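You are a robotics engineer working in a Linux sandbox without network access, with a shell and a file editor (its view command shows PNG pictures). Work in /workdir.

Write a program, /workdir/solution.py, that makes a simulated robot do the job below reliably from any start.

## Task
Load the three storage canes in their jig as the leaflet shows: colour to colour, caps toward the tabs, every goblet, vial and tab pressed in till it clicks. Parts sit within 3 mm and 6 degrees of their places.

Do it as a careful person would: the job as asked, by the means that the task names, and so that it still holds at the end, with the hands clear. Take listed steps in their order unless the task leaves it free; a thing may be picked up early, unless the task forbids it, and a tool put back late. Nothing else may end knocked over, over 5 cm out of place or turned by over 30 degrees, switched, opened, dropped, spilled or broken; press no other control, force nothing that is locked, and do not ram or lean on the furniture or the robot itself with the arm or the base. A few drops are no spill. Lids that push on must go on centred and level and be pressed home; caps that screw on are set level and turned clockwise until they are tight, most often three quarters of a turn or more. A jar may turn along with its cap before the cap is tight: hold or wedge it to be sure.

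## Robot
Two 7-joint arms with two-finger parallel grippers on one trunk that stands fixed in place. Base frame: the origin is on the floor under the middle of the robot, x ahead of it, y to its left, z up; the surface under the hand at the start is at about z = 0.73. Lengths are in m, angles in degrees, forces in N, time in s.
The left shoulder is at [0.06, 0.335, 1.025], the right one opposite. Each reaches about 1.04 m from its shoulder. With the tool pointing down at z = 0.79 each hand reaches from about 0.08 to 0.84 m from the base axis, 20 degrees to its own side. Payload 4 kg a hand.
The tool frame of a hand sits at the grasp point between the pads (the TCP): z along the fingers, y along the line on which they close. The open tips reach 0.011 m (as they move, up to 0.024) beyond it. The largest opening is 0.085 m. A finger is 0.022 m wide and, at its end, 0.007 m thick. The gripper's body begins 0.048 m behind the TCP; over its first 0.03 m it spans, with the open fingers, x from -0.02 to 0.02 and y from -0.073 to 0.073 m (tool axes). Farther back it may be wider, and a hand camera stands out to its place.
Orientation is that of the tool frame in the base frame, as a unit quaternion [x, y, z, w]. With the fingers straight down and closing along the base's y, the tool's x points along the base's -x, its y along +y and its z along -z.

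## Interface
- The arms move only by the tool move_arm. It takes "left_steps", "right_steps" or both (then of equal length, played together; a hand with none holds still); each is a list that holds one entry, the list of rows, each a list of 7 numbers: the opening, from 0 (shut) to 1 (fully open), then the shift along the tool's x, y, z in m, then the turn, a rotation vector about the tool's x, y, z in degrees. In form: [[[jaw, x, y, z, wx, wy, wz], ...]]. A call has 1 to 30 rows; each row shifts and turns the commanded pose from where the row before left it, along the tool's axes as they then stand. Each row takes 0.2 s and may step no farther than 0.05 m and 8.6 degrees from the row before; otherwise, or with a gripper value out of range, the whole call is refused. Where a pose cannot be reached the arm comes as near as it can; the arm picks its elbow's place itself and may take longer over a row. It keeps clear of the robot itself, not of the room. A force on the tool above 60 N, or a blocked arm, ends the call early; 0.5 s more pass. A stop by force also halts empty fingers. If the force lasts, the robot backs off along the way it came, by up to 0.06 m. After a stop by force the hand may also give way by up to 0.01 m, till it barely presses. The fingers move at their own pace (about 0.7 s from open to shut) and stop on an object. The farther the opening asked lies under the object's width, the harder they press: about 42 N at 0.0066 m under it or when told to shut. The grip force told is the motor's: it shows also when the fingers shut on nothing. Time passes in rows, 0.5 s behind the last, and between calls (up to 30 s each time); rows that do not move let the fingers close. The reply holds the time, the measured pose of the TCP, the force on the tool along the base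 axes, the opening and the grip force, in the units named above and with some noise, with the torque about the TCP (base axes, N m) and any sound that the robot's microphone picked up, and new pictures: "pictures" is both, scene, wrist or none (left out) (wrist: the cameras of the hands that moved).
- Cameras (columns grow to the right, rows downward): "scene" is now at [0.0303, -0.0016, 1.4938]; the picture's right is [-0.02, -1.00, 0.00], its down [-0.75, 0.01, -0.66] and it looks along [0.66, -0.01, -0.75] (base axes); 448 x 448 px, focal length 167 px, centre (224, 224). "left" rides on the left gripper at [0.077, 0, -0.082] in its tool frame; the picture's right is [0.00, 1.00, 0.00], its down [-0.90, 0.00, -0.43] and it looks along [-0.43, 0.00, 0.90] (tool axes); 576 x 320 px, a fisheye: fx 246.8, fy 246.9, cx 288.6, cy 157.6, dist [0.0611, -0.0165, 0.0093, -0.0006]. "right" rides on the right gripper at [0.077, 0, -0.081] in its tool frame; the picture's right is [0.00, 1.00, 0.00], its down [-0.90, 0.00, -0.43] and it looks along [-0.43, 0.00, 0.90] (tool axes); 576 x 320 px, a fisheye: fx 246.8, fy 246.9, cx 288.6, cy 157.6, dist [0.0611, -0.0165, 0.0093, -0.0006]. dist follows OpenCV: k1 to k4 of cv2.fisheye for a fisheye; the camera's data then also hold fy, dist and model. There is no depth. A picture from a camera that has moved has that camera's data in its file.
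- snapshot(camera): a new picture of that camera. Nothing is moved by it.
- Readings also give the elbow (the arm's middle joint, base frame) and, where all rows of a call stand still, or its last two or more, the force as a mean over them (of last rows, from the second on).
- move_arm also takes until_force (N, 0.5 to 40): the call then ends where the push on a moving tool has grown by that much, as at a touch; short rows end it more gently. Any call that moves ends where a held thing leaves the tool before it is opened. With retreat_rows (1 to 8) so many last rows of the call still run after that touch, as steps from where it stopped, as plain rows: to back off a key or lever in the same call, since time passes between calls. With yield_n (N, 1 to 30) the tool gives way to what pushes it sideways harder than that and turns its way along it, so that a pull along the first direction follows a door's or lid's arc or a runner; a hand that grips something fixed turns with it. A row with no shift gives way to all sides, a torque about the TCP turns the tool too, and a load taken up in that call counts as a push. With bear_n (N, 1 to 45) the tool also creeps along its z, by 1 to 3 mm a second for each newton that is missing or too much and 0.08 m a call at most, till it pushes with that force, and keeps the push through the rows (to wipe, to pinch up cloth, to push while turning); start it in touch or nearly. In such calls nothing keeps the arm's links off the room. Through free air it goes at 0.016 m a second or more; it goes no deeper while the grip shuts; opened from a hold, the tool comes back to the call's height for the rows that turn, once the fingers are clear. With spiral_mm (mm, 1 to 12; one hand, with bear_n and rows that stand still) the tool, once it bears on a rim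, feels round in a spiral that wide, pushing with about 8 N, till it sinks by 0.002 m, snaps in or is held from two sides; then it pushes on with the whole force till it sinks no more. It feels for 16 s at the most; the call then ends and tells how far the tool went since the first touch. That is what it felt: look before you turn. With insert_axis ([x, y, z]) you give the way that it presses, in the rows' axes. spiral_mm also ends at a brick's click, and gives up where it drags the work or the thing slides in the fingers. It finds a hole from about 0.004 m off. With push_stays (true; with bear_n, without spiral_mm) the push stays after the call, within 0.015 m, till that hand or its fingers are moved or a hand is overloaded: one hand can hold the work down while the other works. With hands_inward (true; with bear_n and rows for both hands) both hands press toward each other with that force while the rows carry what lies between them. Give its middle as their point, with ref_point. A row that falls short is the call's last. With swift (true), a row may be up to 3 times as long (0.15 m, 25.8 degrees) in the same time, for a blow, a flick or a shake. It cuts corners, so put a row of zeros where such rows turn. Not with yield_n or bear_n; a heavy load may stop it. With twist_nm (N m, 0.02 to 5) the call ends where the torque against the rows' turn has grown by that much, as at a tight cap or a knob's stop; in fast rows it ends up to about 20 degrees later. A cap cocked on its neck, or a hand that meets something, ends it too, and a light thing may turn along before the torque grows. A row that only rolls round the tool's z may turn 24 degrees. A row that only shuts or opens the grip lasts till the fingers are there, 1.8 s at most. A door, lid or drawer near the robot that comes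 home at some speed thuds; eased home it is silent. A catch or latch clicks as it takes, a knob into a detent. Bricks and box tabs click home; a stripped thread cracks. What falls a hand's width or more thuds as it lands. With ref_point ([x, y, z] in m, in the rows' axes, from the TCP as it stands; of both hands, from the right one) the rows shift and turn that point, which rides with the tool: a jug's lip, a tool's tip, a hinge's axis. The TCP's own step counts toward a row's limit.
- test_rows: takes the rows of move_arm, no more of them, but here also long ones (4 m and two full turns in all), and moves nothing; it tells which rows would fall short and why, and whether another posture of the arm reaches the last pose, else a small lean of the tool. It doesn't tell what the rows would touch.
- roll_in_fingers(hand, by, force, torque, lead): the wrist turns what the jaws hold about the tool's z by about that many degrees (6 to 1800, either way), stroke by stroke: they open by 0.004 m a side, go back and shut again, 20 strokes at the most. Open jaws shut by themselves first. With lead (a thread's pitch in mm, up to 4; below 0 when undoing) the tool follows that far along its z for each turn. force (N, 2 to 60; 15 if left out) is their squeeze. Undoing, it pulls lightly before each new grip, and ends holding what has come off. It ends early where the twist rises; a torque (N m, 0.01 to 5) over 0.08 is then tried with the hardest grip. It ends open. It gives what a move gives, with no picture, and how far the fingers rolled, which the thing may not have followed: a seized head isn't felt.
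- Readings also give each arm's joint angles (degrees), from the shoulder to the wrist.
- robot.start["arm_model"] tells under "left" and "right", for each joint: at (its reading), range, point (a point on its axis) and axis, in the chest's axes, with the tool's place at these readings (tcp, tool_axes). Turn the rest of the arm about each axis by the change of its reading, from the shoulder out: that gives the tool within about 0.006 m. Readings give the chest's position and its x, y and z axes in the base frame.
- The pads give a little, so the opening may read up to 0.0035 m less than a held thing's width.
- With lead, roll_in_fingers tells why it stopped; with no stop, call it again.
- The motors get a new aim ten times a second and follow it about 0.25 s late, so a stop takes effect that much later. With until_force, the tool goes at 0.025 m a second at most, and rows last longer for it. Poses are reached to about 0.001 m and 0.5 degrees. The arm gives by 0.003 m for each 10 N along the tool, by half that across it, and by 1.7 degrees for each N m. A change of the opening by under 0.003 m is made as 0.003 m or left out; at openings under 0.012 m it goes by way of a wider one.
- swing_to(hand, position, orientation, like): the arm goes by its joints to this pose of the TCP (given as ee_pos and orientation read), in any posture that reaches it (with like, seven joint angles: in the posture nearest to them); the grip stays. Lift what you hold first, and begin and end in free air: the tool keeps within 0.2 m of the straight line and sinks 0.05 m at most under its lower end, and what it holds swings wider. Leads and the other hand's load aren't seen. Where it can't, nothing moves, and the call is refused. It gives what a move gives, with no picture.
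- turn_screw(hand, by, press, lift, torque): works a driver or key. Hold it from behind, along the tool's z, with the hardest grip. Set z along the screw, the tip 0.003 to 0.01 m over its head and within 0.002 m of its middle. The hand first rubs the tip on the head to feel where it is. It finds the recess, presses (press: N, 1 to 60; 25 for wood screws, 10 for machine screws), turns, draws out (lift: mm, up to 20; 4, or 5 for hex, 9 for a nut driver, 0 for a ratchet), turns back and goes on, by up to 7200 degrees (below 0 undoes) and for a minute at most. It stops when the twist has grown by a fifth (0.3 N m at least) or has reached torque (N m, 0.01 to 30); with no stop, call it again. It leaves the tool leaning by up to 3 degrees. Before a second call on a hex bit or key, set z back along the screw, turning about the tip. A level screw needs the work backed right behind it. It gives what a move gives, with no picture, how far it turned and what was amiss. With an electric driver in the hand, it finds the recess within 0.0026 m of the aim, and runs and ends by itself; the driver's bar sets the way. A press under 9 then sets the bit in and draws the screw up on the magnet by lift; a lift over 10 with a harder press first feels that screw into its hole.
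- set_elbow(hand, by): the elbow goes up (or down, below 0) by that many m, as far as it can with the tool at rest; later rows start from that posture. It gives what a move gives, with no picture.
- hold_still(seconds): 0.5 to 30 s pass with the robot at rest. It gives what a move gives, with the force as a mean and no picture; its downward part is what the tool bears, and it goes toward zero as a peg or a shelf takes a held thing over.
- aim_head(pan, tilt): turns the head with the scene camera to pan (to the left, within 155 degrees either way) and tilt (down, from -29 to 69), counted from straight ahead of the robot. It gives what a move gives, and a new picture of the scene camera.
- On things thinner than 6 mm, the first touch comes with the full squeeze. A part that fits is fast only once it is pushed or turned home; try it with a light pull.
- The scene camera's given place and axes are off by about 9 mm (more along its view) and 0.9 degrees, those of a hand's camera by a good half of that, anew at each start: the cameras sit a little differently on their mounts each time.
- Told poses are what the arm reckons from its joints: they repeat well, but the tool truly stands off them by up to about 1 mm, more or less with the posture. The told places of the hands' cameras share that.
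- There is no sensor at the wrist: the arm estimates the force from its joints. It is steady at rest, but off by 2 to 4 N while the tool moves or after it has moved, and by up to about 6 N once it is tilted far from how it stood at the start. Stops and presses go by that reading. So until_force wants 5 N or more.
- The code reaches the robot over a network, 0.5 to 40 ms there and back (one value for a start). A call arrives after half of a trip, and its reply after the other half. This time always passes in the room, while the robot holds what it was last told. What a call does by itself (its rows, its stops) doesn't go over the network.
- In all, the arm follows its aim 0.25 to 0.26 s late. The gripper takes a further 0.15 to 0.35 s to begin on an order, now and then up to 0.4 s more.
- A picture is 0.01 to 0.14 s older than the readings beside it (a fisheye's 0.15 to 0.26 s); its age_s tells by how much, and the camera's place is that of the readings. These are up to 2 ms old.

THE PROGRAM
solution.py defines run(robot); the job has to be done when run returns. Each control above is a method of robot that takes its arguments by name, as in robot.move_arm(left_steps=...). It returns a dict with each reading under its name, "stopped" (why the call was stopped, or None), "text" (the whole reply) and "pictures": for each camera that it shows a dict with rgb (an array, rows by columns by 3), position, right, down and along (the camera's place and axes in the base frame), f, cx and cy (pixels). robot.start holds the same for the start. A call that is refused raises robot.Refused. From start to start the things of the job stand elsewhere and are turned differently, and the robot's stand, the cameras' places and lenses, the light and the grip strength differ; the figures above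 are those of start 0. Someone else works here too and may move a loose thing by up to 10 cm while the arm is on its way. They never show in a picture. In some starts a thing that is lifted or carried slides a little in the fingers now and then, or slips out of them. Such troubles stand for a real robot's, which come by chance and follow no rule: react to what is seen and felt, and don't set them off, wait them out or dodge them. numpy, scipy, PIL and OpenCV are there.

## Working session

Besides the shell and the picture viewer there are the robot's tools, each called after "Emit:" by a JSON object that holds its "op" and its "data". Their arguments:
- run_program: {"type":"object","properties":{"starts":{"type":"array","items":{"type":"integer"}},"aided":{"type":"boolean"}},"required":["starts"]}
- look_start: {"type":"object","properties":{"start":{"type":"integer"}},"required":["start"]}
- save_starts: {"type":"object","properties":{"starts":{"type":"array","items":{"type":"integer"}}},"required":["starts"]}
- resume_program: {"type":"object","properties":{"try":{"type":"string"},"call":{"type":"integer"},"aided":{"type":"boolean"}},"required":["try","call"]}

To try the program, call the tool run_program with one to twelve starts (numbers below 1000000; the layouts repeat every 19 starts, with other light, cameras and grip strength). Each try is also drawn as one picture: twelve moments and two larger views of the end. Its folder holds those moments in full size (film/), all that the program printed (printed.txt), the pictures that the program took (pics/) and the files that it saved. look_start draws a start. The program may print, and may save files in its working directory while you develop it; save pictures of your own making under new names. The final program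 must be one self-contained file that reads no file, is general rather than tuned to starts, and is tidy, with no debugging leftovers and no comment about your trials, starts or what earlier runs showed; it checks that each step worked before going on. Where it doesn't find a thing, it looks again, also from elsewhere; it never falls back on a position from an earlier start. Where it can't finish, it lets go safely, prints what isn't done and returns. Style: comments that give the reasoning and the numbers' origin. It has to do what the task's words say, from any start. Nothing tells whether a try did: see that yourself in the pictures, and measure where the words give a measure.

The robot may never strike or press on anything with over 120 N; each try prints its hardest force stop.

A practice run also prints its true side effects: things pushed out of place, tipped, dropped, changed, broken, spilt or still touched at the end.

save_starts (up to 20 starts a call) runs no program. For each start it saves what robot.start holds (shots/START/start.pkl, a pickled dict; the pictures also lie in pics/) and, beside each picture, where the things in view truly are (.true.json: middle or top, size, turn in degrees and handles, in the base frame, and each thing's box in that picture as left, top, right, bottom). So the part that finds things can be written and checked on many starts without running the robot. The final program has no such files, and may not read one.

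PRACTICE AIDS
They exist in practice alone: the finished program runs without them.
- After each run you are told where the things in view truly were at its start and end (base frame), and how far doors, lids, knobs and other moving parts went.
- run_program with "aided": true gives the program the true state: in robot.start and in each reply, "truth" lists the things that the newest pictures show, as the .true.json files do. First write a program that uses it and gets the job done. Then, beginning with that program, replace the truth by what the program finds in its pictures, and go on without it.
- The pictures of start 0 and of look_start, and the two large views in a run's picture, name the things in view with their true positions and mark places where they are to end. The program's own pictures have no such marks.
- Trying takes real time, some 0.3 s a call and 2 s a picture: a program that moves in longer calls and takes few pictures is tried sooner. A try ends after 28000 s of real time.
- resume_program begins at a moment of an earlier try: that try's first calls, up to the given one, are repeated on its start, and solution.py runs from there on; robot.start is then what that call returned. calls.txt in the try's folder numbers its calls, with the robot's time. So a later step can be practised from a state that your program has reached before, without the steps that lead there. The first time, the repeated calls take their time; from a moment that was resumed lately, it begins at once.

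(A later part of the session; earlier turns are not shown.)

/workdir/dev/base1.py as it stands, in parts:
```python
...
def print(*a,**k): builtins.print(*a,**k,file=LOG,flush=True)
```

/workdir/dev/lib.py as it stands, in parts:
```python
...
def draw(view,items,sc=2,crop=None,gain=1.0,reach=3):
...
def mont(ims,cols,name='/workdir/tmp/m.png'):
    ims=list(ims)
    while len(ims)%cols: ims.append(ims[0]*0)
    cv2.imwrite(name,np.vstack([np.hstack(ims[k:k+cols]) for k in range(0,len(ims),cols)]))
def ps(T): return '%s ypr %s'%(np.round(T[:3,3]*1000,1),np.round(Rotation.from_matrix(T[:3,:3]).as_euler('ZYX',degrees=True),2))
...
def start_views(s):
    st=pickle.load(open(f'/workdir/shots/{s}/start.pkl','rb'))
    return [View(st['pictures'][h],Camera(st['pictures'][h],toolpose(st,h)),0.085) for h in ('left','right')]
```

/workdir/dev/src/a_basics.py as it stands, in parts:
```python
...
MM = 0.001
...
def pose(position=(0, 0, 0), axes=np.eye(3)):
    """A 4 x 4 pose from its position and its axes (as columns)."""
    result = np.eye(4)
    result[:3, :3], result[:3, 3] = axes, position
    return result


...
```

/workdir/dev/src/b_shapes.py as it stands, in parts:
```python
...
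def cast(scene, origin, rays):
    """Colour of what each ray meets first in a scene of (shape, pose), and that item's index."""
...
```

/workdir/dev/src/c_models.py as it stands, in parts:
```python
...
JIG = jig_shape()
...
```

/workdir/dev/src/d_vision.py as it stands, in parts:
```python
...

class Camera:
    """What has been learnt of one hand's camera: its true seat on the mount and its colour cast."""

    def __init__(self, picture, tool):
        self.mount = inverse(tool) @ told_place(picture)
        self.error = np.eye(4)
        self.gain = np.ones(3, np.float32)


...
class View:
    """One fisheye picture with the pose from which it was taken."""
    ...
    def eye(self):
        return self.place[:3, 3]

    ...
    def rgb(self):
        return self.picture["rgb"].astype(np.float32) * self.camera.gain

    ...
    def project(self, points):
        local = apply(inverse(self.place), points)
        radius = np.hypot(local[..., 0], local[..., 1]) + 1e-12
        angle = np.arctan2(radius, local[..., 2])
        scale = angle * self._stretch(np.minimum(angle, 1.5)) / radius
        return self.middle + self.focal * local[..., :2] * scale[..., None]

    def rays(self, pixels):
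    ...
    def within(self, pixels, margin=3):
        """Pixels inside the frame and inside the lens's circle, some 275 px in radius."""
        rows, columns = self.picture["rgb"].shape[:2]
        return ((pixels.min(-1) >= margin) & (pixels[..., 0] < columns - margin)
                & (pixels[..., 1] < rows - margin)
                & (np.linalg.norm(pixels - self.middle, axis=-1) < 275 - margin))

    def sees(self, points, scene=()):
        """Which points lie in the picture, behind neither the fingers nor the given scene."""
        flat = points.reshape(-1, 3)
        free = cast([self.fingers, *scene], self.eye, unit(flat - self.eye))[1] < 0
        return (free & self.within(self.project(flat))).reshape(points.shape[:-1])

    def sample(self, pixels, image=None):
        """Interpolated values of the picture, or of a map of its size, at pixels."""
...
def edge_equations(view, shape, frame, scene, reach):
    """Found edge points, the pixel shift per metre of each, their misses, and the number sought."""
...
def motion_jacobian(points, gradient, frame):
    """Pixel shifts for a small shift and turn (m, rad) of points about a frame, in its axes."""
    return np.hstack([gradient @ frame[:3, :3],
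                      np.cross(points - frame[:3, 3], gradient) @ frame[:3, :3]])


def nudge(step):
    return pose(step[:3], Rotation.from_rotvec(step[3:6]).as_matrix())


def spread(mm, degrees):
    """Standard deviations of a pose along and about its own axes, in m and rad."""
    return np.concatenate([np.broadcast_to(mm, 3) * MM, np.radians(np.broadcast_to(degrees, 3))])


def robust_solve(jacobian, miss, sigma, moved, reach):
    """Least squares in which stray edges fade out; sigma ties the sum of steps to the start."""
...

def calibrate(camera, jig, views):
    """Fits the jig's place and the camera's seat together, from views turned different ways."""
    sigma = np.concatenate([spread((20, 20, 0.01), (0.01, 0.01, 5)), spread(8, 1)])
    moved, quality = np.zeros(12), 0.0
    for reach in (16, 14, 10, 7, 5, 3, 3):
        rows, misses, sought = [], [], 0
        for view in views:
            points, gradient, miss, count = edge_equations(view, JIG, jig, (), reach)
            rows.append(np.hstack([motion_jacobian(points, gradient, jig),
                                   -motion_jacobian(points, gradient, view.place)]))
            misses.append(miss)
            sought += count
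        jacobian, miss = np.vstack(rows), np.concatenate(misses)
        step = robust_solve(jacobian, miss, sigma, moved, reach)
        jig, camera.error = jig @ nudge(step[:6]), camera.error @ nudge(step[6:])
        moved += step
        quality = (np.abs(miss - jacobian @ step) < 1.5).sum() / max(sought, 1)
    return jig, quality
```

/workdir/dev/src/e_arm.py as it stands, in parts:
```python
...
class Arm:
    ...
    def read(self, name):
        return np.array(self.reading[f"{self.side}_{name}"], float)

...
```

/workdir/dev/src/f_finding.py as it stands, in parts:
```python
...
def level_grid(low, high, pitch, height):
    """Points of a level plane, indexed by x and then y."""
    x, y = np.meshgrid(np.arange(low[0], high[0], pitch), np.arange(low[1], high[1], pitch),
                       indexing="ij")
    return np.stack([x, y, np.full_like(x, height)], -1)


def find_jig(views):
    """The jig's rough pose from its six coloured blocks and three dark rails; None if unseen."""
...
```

```bash
cd /workdir && cat >> dev/lib.py <<'EOF'
def rundir(s): return glob.glob(f'/workdir/runs/009_start{s}') [0] if s<2 else (f'/workdir/runs/010_start{s}' if s<=10 else f'/workdir/runs/011_start{s}')
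def load_survey(s):
    S=pickle.load(open(rundir(s)+'/shots.pkl','rb')); sv=start_views(s); cams={'left':sv[0].camera,'right':sv[1].camera}
    V=[View(x['pic'],cams[x['hand']],x['read'][x['hand']+'_width']) for x in S]
    for v,x in zip(V,S): v.hand=x['hand']; v.name=x['name']
    sv[0].hand='left'; sv[1].hand='right'
    return sv,V,cams
EOF
cat > tmp/t.py <<'EOF'
exec(open('/workdir/dev/lib.py').read())
sv,V,cams=load_survey(4)
jig=find_jig(sv); print(ps(jig))
mont([draw(v,[(JIG,jig)],1) for v in V if v.name=='cal'],3)
EOF
python3 tmp/t.py
```

```text
[ 540. -148.  730.] ypr [-90.   0.   0.]
```

View /workdir/tmp/m.png

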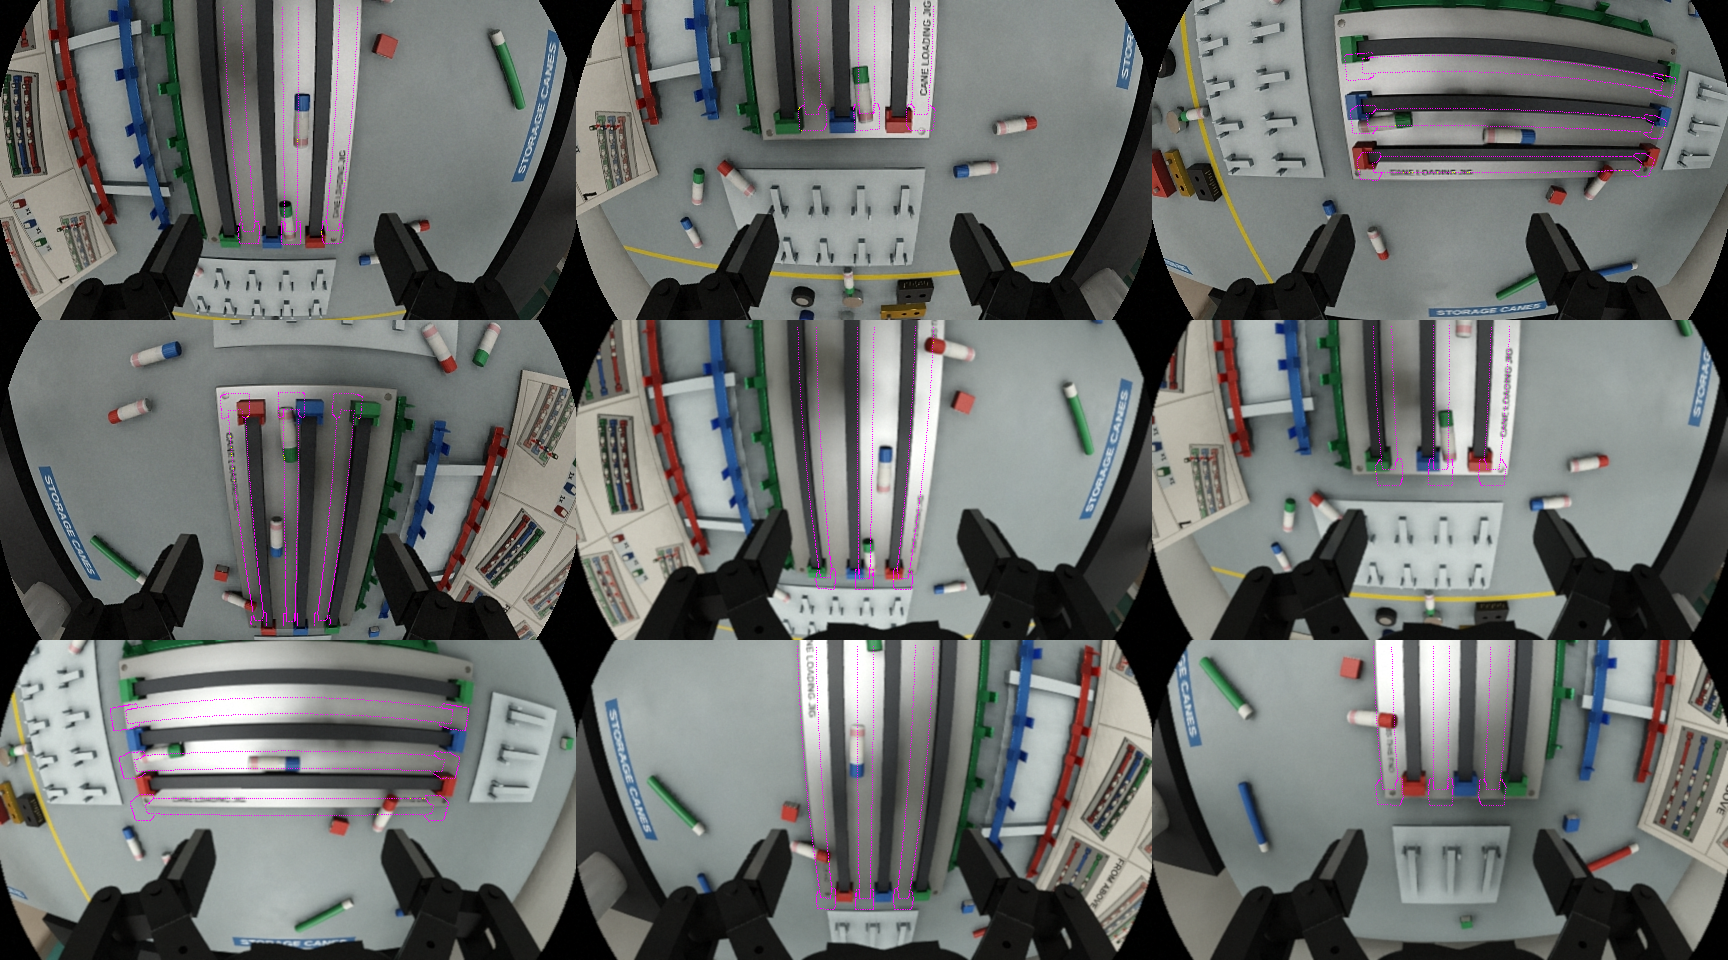

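```bash
cd /workdir && python3 - <<'EOF'
import re
p='dev/src/d_vision.py'; s=open(p).read()
i=s.index('def calibrate(')
s=s[:i]+'''def fit_jig_and_camera(camera, jig, views, jig_sigma):
    """Fits the jig's place and the camera's seat together, from views turned different ways."""
    sigma = np.concatenate([jig_sigma, spread(8, 1)])
    moved, quality, camera.error = np.zeros(12), 0.0, np.eye(4)
    for reach in (16, 14, 10, 7, 5, 3, 3):
        rows, misses, sought = [], [], 0
        for view in views:
            points, gradient, miss, count = edge_equations(view, JIG, jig, (), reach)
            rows.append(np.hstack([motion_jacobian(points, gradient, jig),
                                   -motion_jacobian(points, gradient, view.place)]))
            misses.append(miss)
            sought += count
        jacobian, miss = np.vstack(rows), np.concatenate(misses)
        step = robust_solve(jacobian, miss, sigma, moved, reach)
        jig, camera.error = jig @ nudge(step[:6]), camera.error @ nudge(step[6:])
        moved += step
        quality = (np.abs(miss - jacobian @ step) < 1.5).sum() / max(sought, 1)
    return quality, jig, camera.error


def calibrate(camera, jig, views, jig_known):
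    """The jig's pose once the camera is fitted to it; None if the two don't agree.

    Rails repeat every 46 mm and a rough pose may be 20 mm off, so the fit starts from several
    places. A true fit has over 0.65 of the edges in place, a false one under 0.5.
    """
    sigma = spread((0.5, 0.5, 0.01), (0.01, 0.01, 0.1)) if jig_known else spread(
        (20, 20, 0.01), (0.01, 0.01, 5))
    offsets = [(0, 0)] if jig_known else itertools.product((0, 14 * MM, -14 * MM), repeat=2)
    fits = []
    for x, y in offsets:
        fits.append(fit_jig_and_camera(camera, jig @ pose((x, y, 0)), views, sigma))
        if fits[-1][0] > 0.65:
            break
    quality, jig, camera.error = max(fits, key=lambda result: result[0])
    return jig if quality > 0.5 else None
'''
open(p,'w').write(s)
EOF
cat > tmp/t.py <<'EOF'
exec(open('/workdir/dev/lib.py').read())
out={}
for s in range(19):
    t=time.time(); sv,V,cams=load_survey(s)
    j0=find_jig(sv)
    jig=calibrate(cams['right'],j0,[v for v in V if v.name=='cal' and v.hand=='right'],False)
    j2=calibrate(cams['left'],jig,[v for v in V if v.name=='cal' and v.hand=='left'],True)
    # colour statistics
    st=[]
    for h in ('left','right'):
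        px=np.vstack([v.rgb[20:200:4,80:500:4].reshape(-1,3) for v in V if v.hand==h]); st.append(np.median(px,0))
    print(s,ps(j0)[:22],ps(jig)[:45],None if j2 is None else np.round((j2-jig)[:2,3]*1000,1),st,'%.1f'%(time.time()-t))
    out[s]=(jig,{h:c.error for h,c in cams.items()})
pickle.dump(out,open('/workdir/tmp/cal.pkl','wb'))
EOF
python3 tmp/t.py
```

```text
0 [608. -44. 730.] ypr [ [607.5 -50.1 730. ] ypr [-89.96  -0.     0.   [-0.2  0.9] [array([114., 120., 119.], dtype=float32), array([104., 108., 109.], dtype=float32)] 1.6
1 [ 604. -148.  730.] yp [ 606.9 -150.   730. ] ypr [-90.03  -0.     0 [ 0.2 -0.2] [array([132., 130., 118.], dtype=float32), array([112., 118., 112.], dtype=float32)] 1.5
2 [556. -48. 730.] ypr [ [556.5 -50.3 730. ] ypr [-90.05  -0.    -0.   [0.2 0. ] [array([116., 125., 126.], dtype=float32), array([125., 133., 133.], dtype=float32)] 1.7
3 [556. -52. 730.] ypr [ [557.1 -49.6 730. ] ypr [-89.93   0.     0.   [ 0.4 -1.3] [array([168., 176., 179.], dtype=float32), array([139., 148., 157.], dtype=float32)] 1.6
4 [ 540. -148.  730.] yp [ 556.4 -150.2  730. ] ypr [-90.03  -0.    -0 [0.8 0.2] [array([117., 121., 118.], dtype=float32), array([127., 135., 133.], dtype=float32)] 1.8
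5 [ 608. -152.  730.] yp [ 607.1 -151.2  730. ] ypr [-90.11  -0.    -0 [0.2 0.9] [array([146., 152., 146.], dtype=float32), array([118., 122., 117.], dtype=float32)] 1.6
6 [596. -52. 730.] ypr [ [606.9 -50.  730. ] ypr [-89.97   0.    -0.   [ 0.1 -0.1] [array([145., 153., 151.], dtype=float32), array([117., 116., 112.], dtype=float32)] 1.5
7 [ 556. -100.  730.] yp [ 557.1 -100.6  730. ] ypr [-90.   0.   0.] [0.3 0.1] [array([132., 138., 140.], dtype=float32), array([123., 132., 139.], dtype=float32)] 1.5
8 [604. -52. 730.] ypr [ [606.4 -49.6 730. ] ypr [-90.01   0.    -0.   [ 0.5 -0.3] [array([169., 185., 201.], dtype=float32), array([149., 158., 168.], dtype=float32)] 1.5
9 [604. -48. 730.] ypr [ [606.  -49.6 730. ] ypr [-89.99  -0.    -0.   [ 0.7 -0.7] [array([143., 142., 131.], dtype=float32), array([123., 127., 121.], dtype=float32)] 1.5
10 [552. -48. 730.] ypr [ [557.2 -50.5 730. ] ypr [-89.98  -0.     0.   [-0.   0.2] [array([127., 126., 123.], dtype=float32), array([141., 153., 157.], dtype=float32)] 1.5
11 [ 548. -104.  730.] yp [ 557.1 -100.   730. ] ypr [-90.05  -0.     0 [-0.3  0.4] [array([133., 138., 134.], dtype=float32), array([113., 122., 122.], dtype=float32)] 1.5
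12 [548. -48. 730.] ypr [ [557.6 -48.9 730. ] ypr [-89.9   0.    0. ] [-0.2 -1.4] [array([134., 145., 151.], dtype=float32), array([127., 133., 137.], dtype=float32)] 1.6
13 [ 600. -100.  730.] yp [607.5 -99.9 730. ] ypr [-90.12   0.     0.   [-0.7 -0.5] [array([166., 167., 157.], dtype=float32), array([145., 149., 143.], dtype=float32)] 1.6
14 [604. -56. 730.] ypr [ [606.6 -49.5 730. ] ypr [-89.88   0.    -0.   [ 0.2 -1.1] [array([153., 146., 137.], dtype=float32), array([126., 127., 123.], dtype=float32)] 1.6
15 [ 648. -104.  730.] yp [ 656.9 -101.   730. ] ypr [-90.08  -0.     0 [2.1 0.3] [array([132., 134., 131.], dtype=float32), array([117., 121., 115.], dtype=float32)] 1.6
16 [548. -48. 730.] ypr [ [556.9 -50.5 730. ] ypr [-90.03   0.     0.   [ 0.8 -0.2] [array([122., 133., 133.], dtype=float32), array([116., 121., 120.], dtype=float32)] 1.6
17 [552. -96. 730.] ypr [ [ 557.4 -100.6  730. ] ypr [-90.  -0.  -0.] [-0.3  0.1] [array([130., 134., 127.], dtype=float32), array([114., 120., 120.], dtype=float32)] 1.7
18 [600. -56. 730.] ypr [ [606.9 -50.5 730. ] ypr [-90.01   0.    -0.   [0.6 0.2] [array([160., 168., 170.], dtype=float32), array([154., 163., 173.], dtype=float32)] 1.6
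```

```bash
cd /workdir && python3 - <<'EOF'
p='dev/src/d_vision.py'; s=open(p).read()
s=s.replace('''    sigma = spread((0.5, 0.5, 0.01), (0.01, 0.01, 0.1)) if jig_known else spread(
        (20, 20, 0.01), (0.01, 0.01, 5))
''','''    # The bench is some 3/4 of each picture: its grey sets the white balance and the brightness.
    pixels = np.vstack([view.picture["rgb"][20:200:4, 80:500:4].reshape(-1, 3) for view in views])
    camera.gain = (BENCH_GREY / np.median(pixels, 0)).astype(np.float32)
    sigma = spread(0.01, 0.01) if jig_known else spread((20, 20, 0.01), (0.01, 0.01, 5))
''')
s=s.replace('''class Camera:''','''BENCH_GREY = np.array([131, 134, 133])     # the bench's median colour over many cameras


class Camera:''')
open(p,'w').write(s)
EOF
cat >> dev/lib.py <<'EOF'
def survey(s):
    sv,V,cams=load_survey(s); jig,c=pickle.load(open('/workdir/tmp/cal.pkl','rb'))[s]
    for h in cams: cams[h].error,cams[h].gain=c[h]
    return jig,V
def ortho(V,low,high,pitch,z,power=6):
    g=level_grid(low,high,pitch,z); acc=np.zeros(g.shape,np.float32); w=np.zeros(g.shape[:2],np.float32)
    for v in V:
        px=v.project(g); ok=v.within(px,8)&(v.sample(px,fmask(v))<0.01); d=np.linalg.norm(g-v.eye,axis=-1)
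        ww=ok*(0.2/d)**power; acc+=v.sample(px)*ww[...,None]; w+=ww
    return np.clip(acc/np.maximum(w,1e-9)[...,None],0,255).astype(np.uint8)[::-1,::-1,::-1].copy()
def fmask(v):
    if not hasattr(v,'fm'):
        px=np.stack(np.meshgrid(np.arange(0,576,4),np.arange(0,320,4)),-1)+1.5
        m=(cast([v.fingers],v.eye,v.rays(px).reshape(-1,3))[1]>=0).reshape(px.shape[:2]).astype(np.float32)
        v.fm=cv2.resize(cv2.dilate(m,np.ones((5,5))),(576,320))
    return v.fm
EOF
cat > tmp/t.py <<'EOF'
exec(open('/workdir/dev/lib.py').read())
out={}
for s in range(19):
    t=time.time(); sv,V,cams=load_survey(s)
    j0=find_jig(sv)
    jig=calibrate(cams['right'],j0,[v for v in V if v.name=='cal' and v.hand=='right'],False)
    j2=calibrate(cams['left'],jig,[v for v in V if v.name=='cal' and v.hand=='left'],True)
    print(s,ps(jig)[:45],j2 is not None,end=' | ')
    out[s]=(jig,{h:(c.error,c.gain) for h,c in cams.items()})
pickle.dump(out,open('/workdir/tmp/cal.pkl','wb'))
ims=[]
for s in (0,2,4,5):
    jig,V=survey(s); ims.append(ortho(V,jig[:2,3]+(-0.37,-0.47),jig[:2,3]+(0.40,0.56),0.0011,0.736,16))
mont(ims,2)
EOF
python3 tmp/t.py
```

```text
0 [607.5 -50.1 730. ] ypr [-89.96  -0.     0.   True | 1 [ 606.9 -150.   730. ] ypr [-90.02  -0.    -0 True | 2 [556.5 -50.3 730. ] ypr [-90.05  -0.    -0.   True | 3 [557.1 -49.5 730. ] ypr [-89.93   0.     0.   True | 4 [ 556.4 -150.2  730. ] ypr [-90.03  -0.    -0 True | 5 [ 607.1 -151.2  730. ] ypr [-90.11  -0.    -0 True | 6 [606.9 -50.  730. ] ypr [-89.97   0.    -0.   True | 7 [ 557.1 -100.6  730. ] ypr [-90.   0.   0.] True | 8 [606.4 -49.6 730. ] ypr [-90.01  -0.    -0.   True | 9 [606.  -49.6 730. ] ypr [-89.99  -0.    -0.   True | 10 [557.1 -50.6 730. ] ypr [-89.98   0.     0.   True | 11 [557.1 -99.9 730. ] ypr [-90.05  -0.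     0.   True | 12 [557.6 -48.9 730. ] ypr [-89.9   0.    0. ] True | 13 [607.5 -99.9 730. ] ypr [-90.13   0.     0.   True | 14 [606.6 -49.5 730. ] ypr [-89.88   0.    -0.   True | 15 [ 656.9 -100.9  730. ] ypr [-90.08  -0.     0 True | 16 [556.9 -50.5 730. ] ypr [-90.03   0.     0.   True | 17 [ 557.4 -100.6  730. ] ypr [-90.  -0.  -0.] True | 18 [606.9 -50.5 730. ] ypr [-90.01   0.    -0.   True | Traceback (most recent call last):
  File "/workdir/tmp/t.py", line 14, in <module>
    mont(ims,2)
    ~~~~^^^^^^^
  File "<string>", line 25, in mont
    return _nx.concatenate(arrs, 1, dtype=dtype, casting=casting)
           ~~~~~~~~~~~~~~~^^^^^^^^^^^^^^^^^^^^^^^^^^^^^^^^^^^^^^^
ValueError: all the input array dimensions except for the concatenation axis must match exactly, but along dimension 0, the array at index 0 has size 700 and the array at index 1 has size 701
```

View /workdir/tmp/m.png

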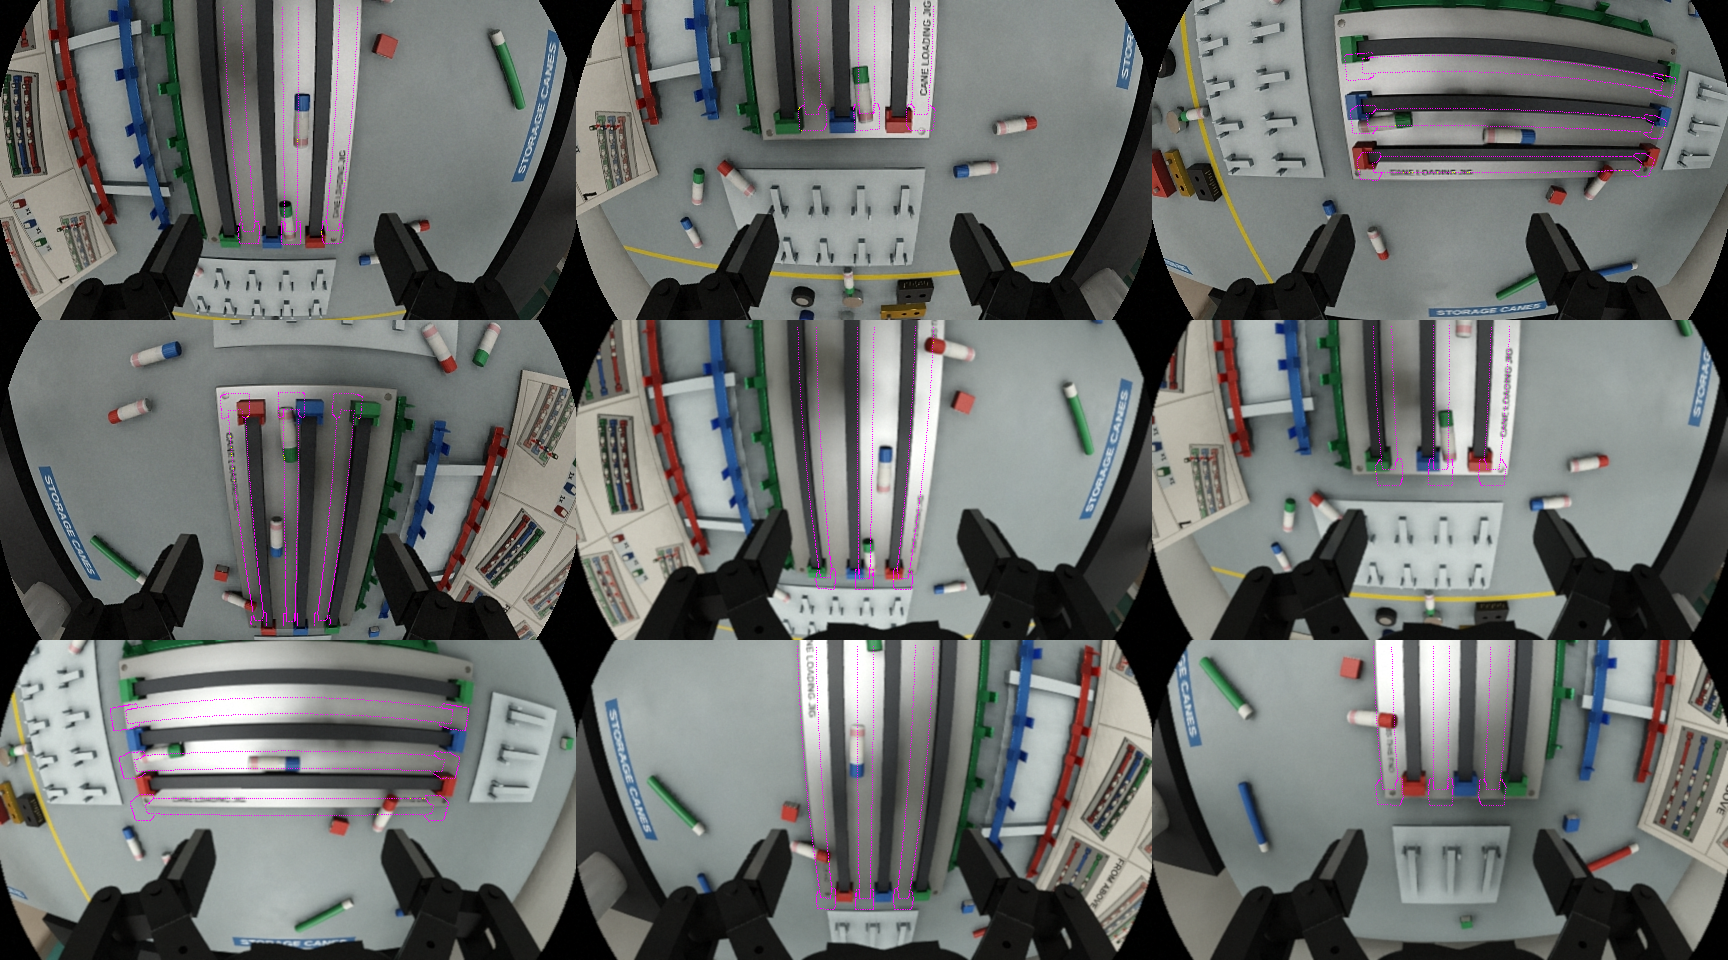

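```bash
cd /workdir && cat > tmp/t.py <<'EOF'
exec(open('/workdir/dev/lib.py').read())
ims=[]
for s in map(int,sys.argv[1:]):
    jig,V=survey(s); im=ortho(V,jig[:2,3]+(-0.33,-0.47),jig[:2,3]+(0.37,0.53),0.00125,0.736,16)[:558,:798].copy(); cv2.putText(im,str(s),(10,30),0,1,(0,255,255),2); ims.append(im)
mont(ims,2)
EOF
python3 tmp/t.py 0 1 2 4 5 12
```

```text
(no output)
```

View /workdir/tmp/m.png

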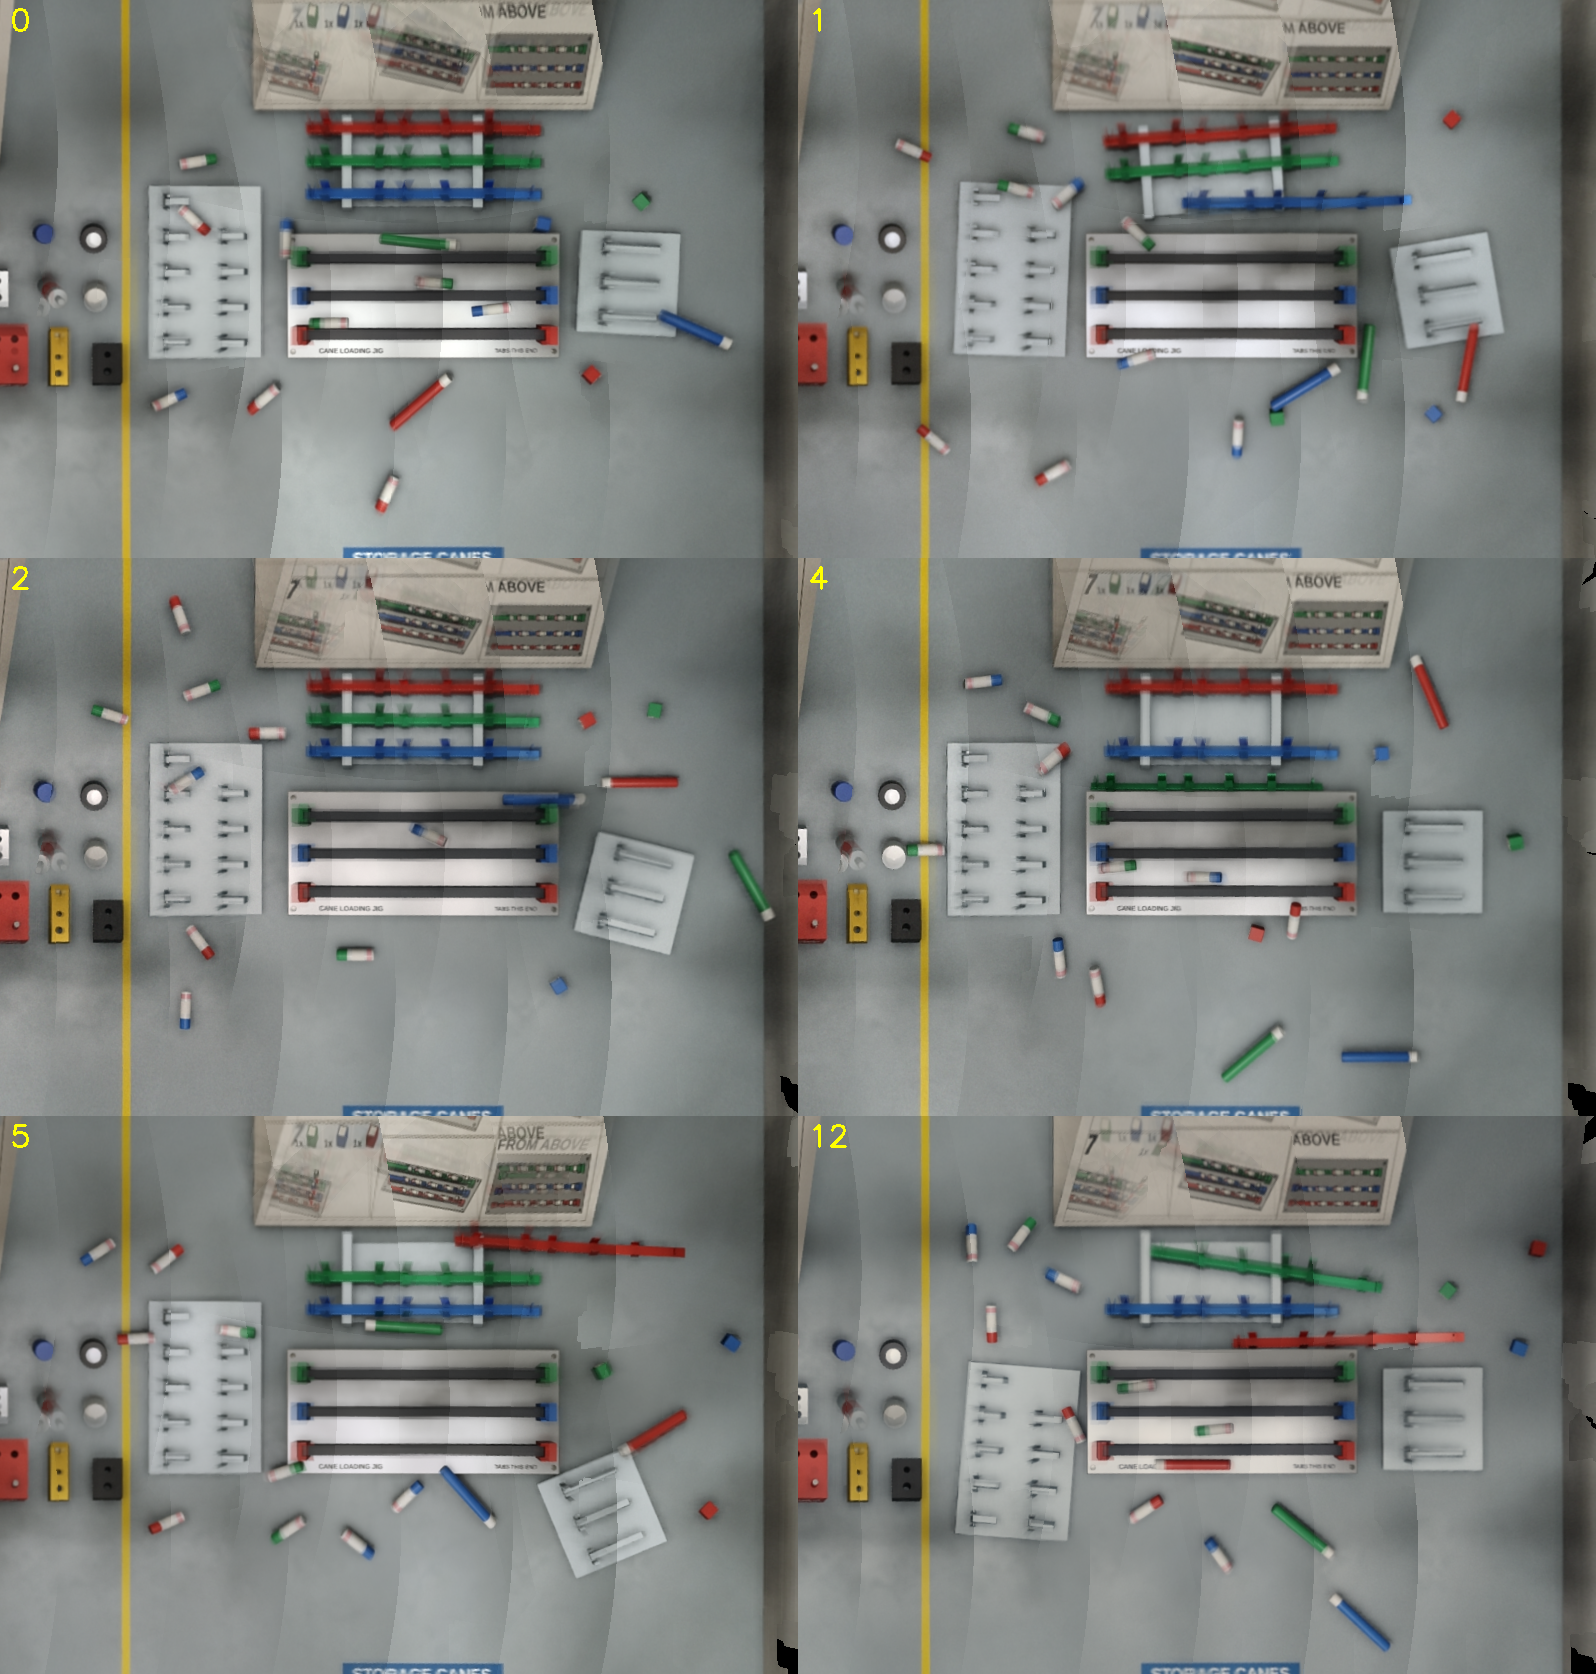

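```bash
cd /workdir && cat > tmp/t.py <<'EOF'
exec(open('/workdir/dev/lib.py').read())
jig,V=survey(16); o=jig[:3,3]
ims=[]
for tgt in ((0.03,0.27),(0.02,-0.255),(0.16,0.0)):
    p=o+(*tgt,0.01); c=[(np.linalg.norm(v.eye-p),i) for i,v in enumerate(V) if v.sees(p[None])[0] and v.within(v.project(p),40)]
    c.sort()
    for d,i in (c[0],c[1],c[3]):
        ims.append(draw(V[i],[],4,(p,600,520),1.15))
mont(ims,3)
EOF
python3 tmp/t.py
```

```text
(no output)
```

View /workdir/tmp/m.png

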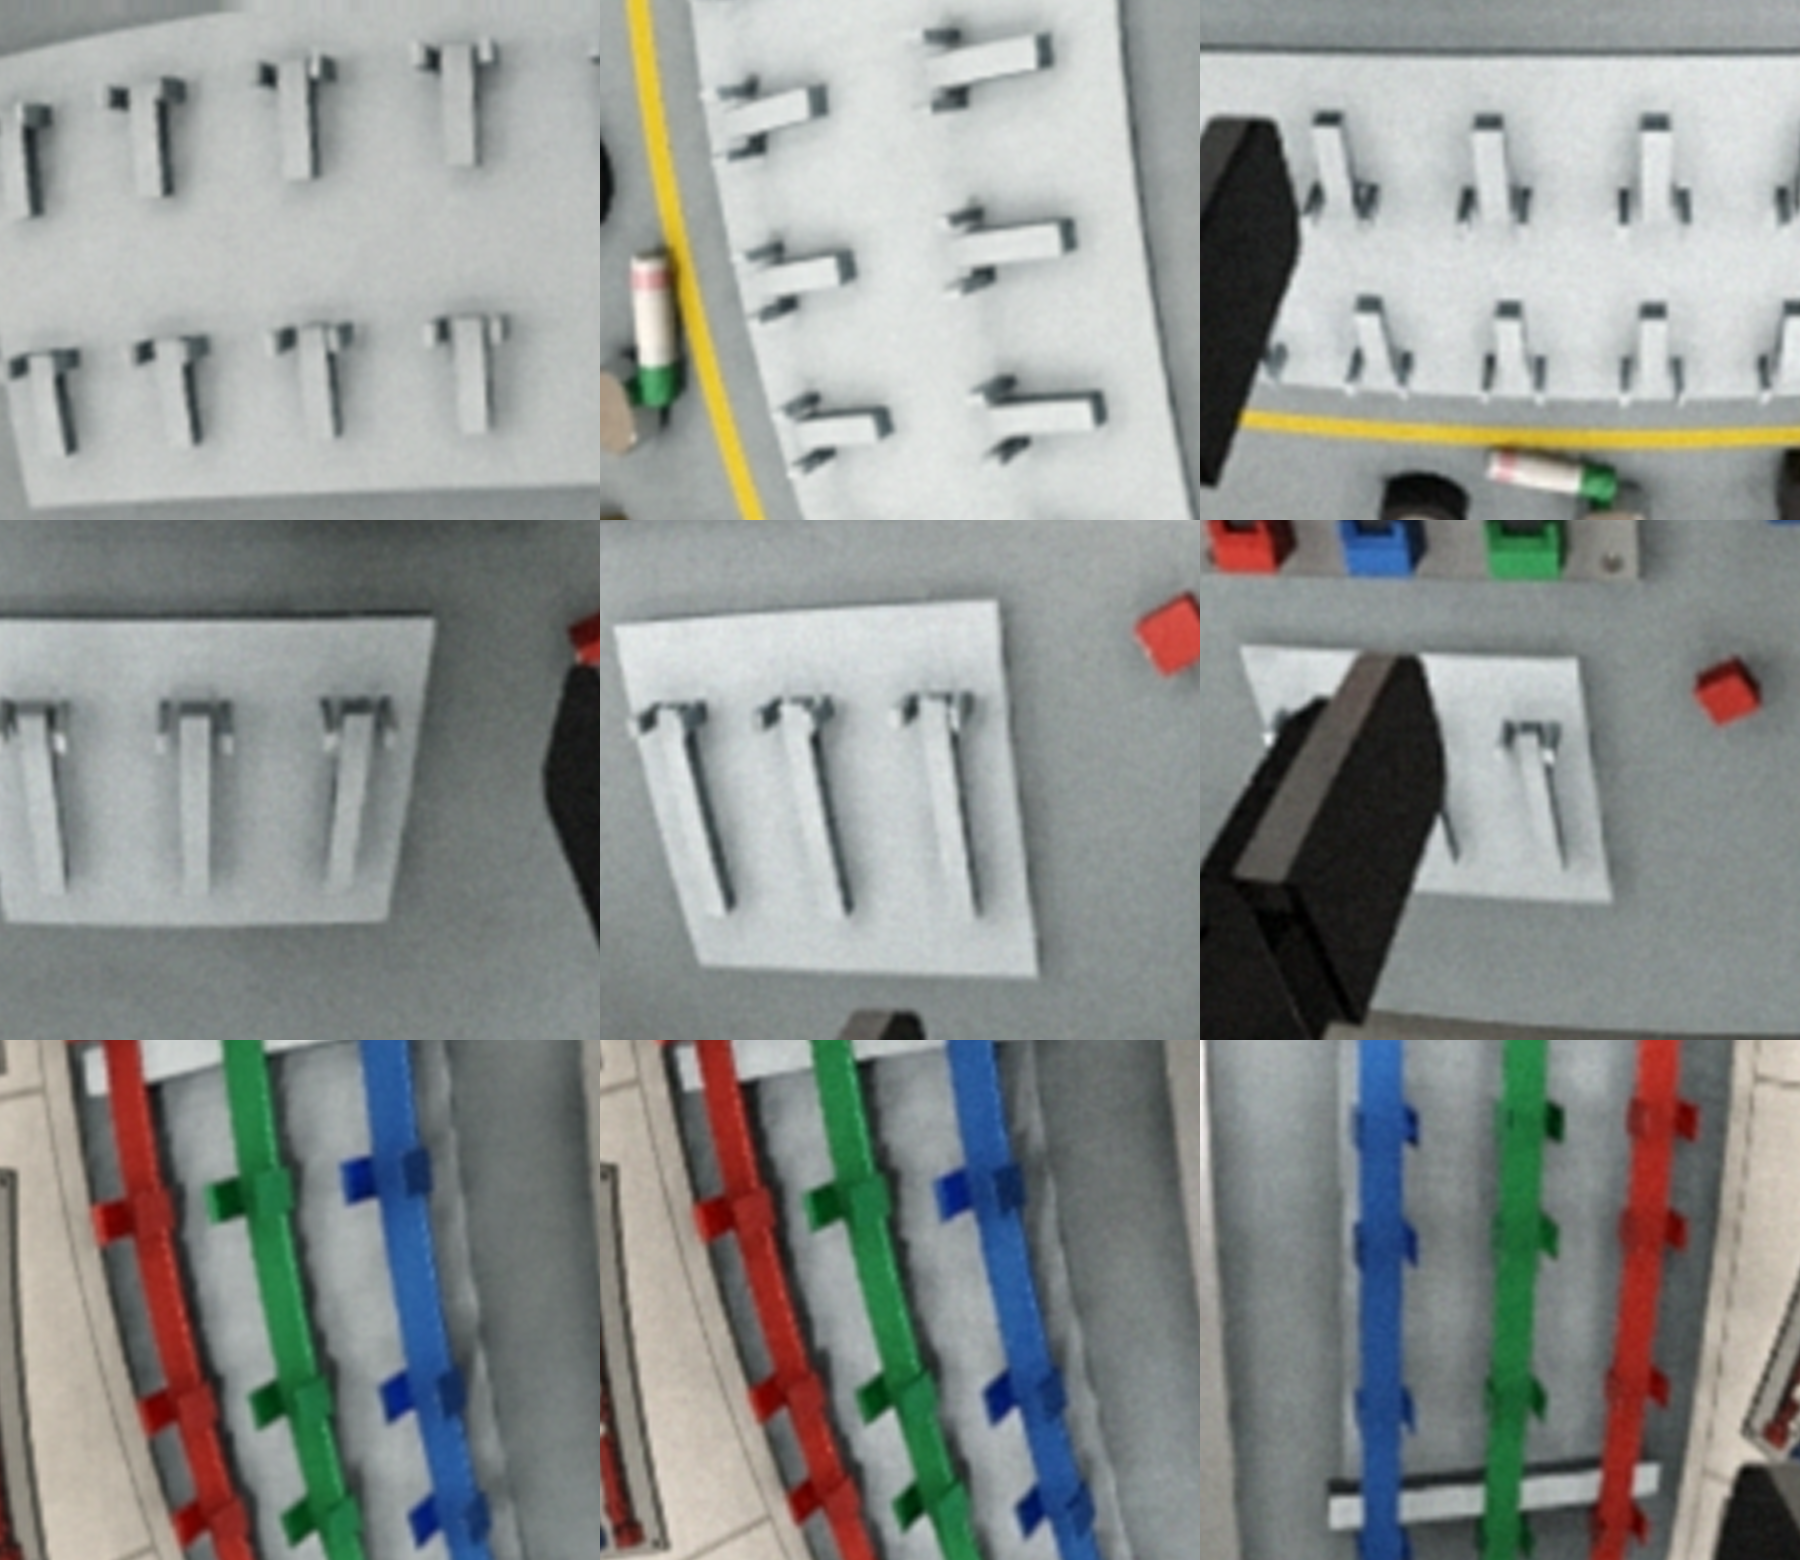

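```bash
cd /workdir && cat > tmp/t.py <<'EOF'
exec(open('/workdir/dev/lib.py').read())
jig,V=survey(int(sys.argv[1])); o=jig[:3,3]
def stack(lo,hi,z,pitch=0.0003):
    g=level_grid(o[:2]+lo,o[:2]+hi,pitch,0.73+z); A=[];W=[]
    for v in V:
        px=v.project(g); ok=v.within(px,8)&(v.sample(px,fmask(v))<0.01)&(np.linalg.norm(g-v.eye,axis=-1)<0.36)
        if ok.mean()<0.3: continue
        a=v.sample(px).mean(-1); a=a/np.median(a[ok]); A.append(a*ok); W.append(ok)
    m=np.sum(A,0)/np.maximum(np.sum(W,0),1)
    im=cv2.cvtColor(np.clip((m-0.55)*380,0,255).astype(np.uint8)[::-1,::-1].copy(),cv2.COLOR_GRAY2BGR)
    H,Wd=im.shape[:2]
    for x in range(int(lo[0]*100),int(hi[0]*100)+1):
        r=int(H-1-(x*0.01-lo[0])/pitch); cv2.line(im,(0,r),(10,r),(0,0,255),1); cv2.putText(im,str(x*10),(12,r+4),0,0.35,(0,0,255),1)
    for y in range(int(lo[1]*100),int(hi[1]*100)+1):
        c=int(Wd-1-(y*0.01-lo[1])/pitch); cv2.line(im,(c,0),(c,10),(0,0,255),1); cv2.putText(im,str(y*10),(c-12,22),0,0.33,(0,0,255),1)
    cv2.putText(im,'z%d'%(z*1000),(60,H-10),0,0.6,(0,255,255),2)
    return im[:330,:530]
mont([stack(np.array(l),np.array(h),z) for l,h in (((-0.09,0.19),(0.01,0.35)),((-0.06,-0.34),(0.04,-0.18))) for z in (0.004,0.009,0.012,0.015,0.02,0.025)],3)
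EOF
python3 tmp/t.py 16
```

```text
(no output)
```

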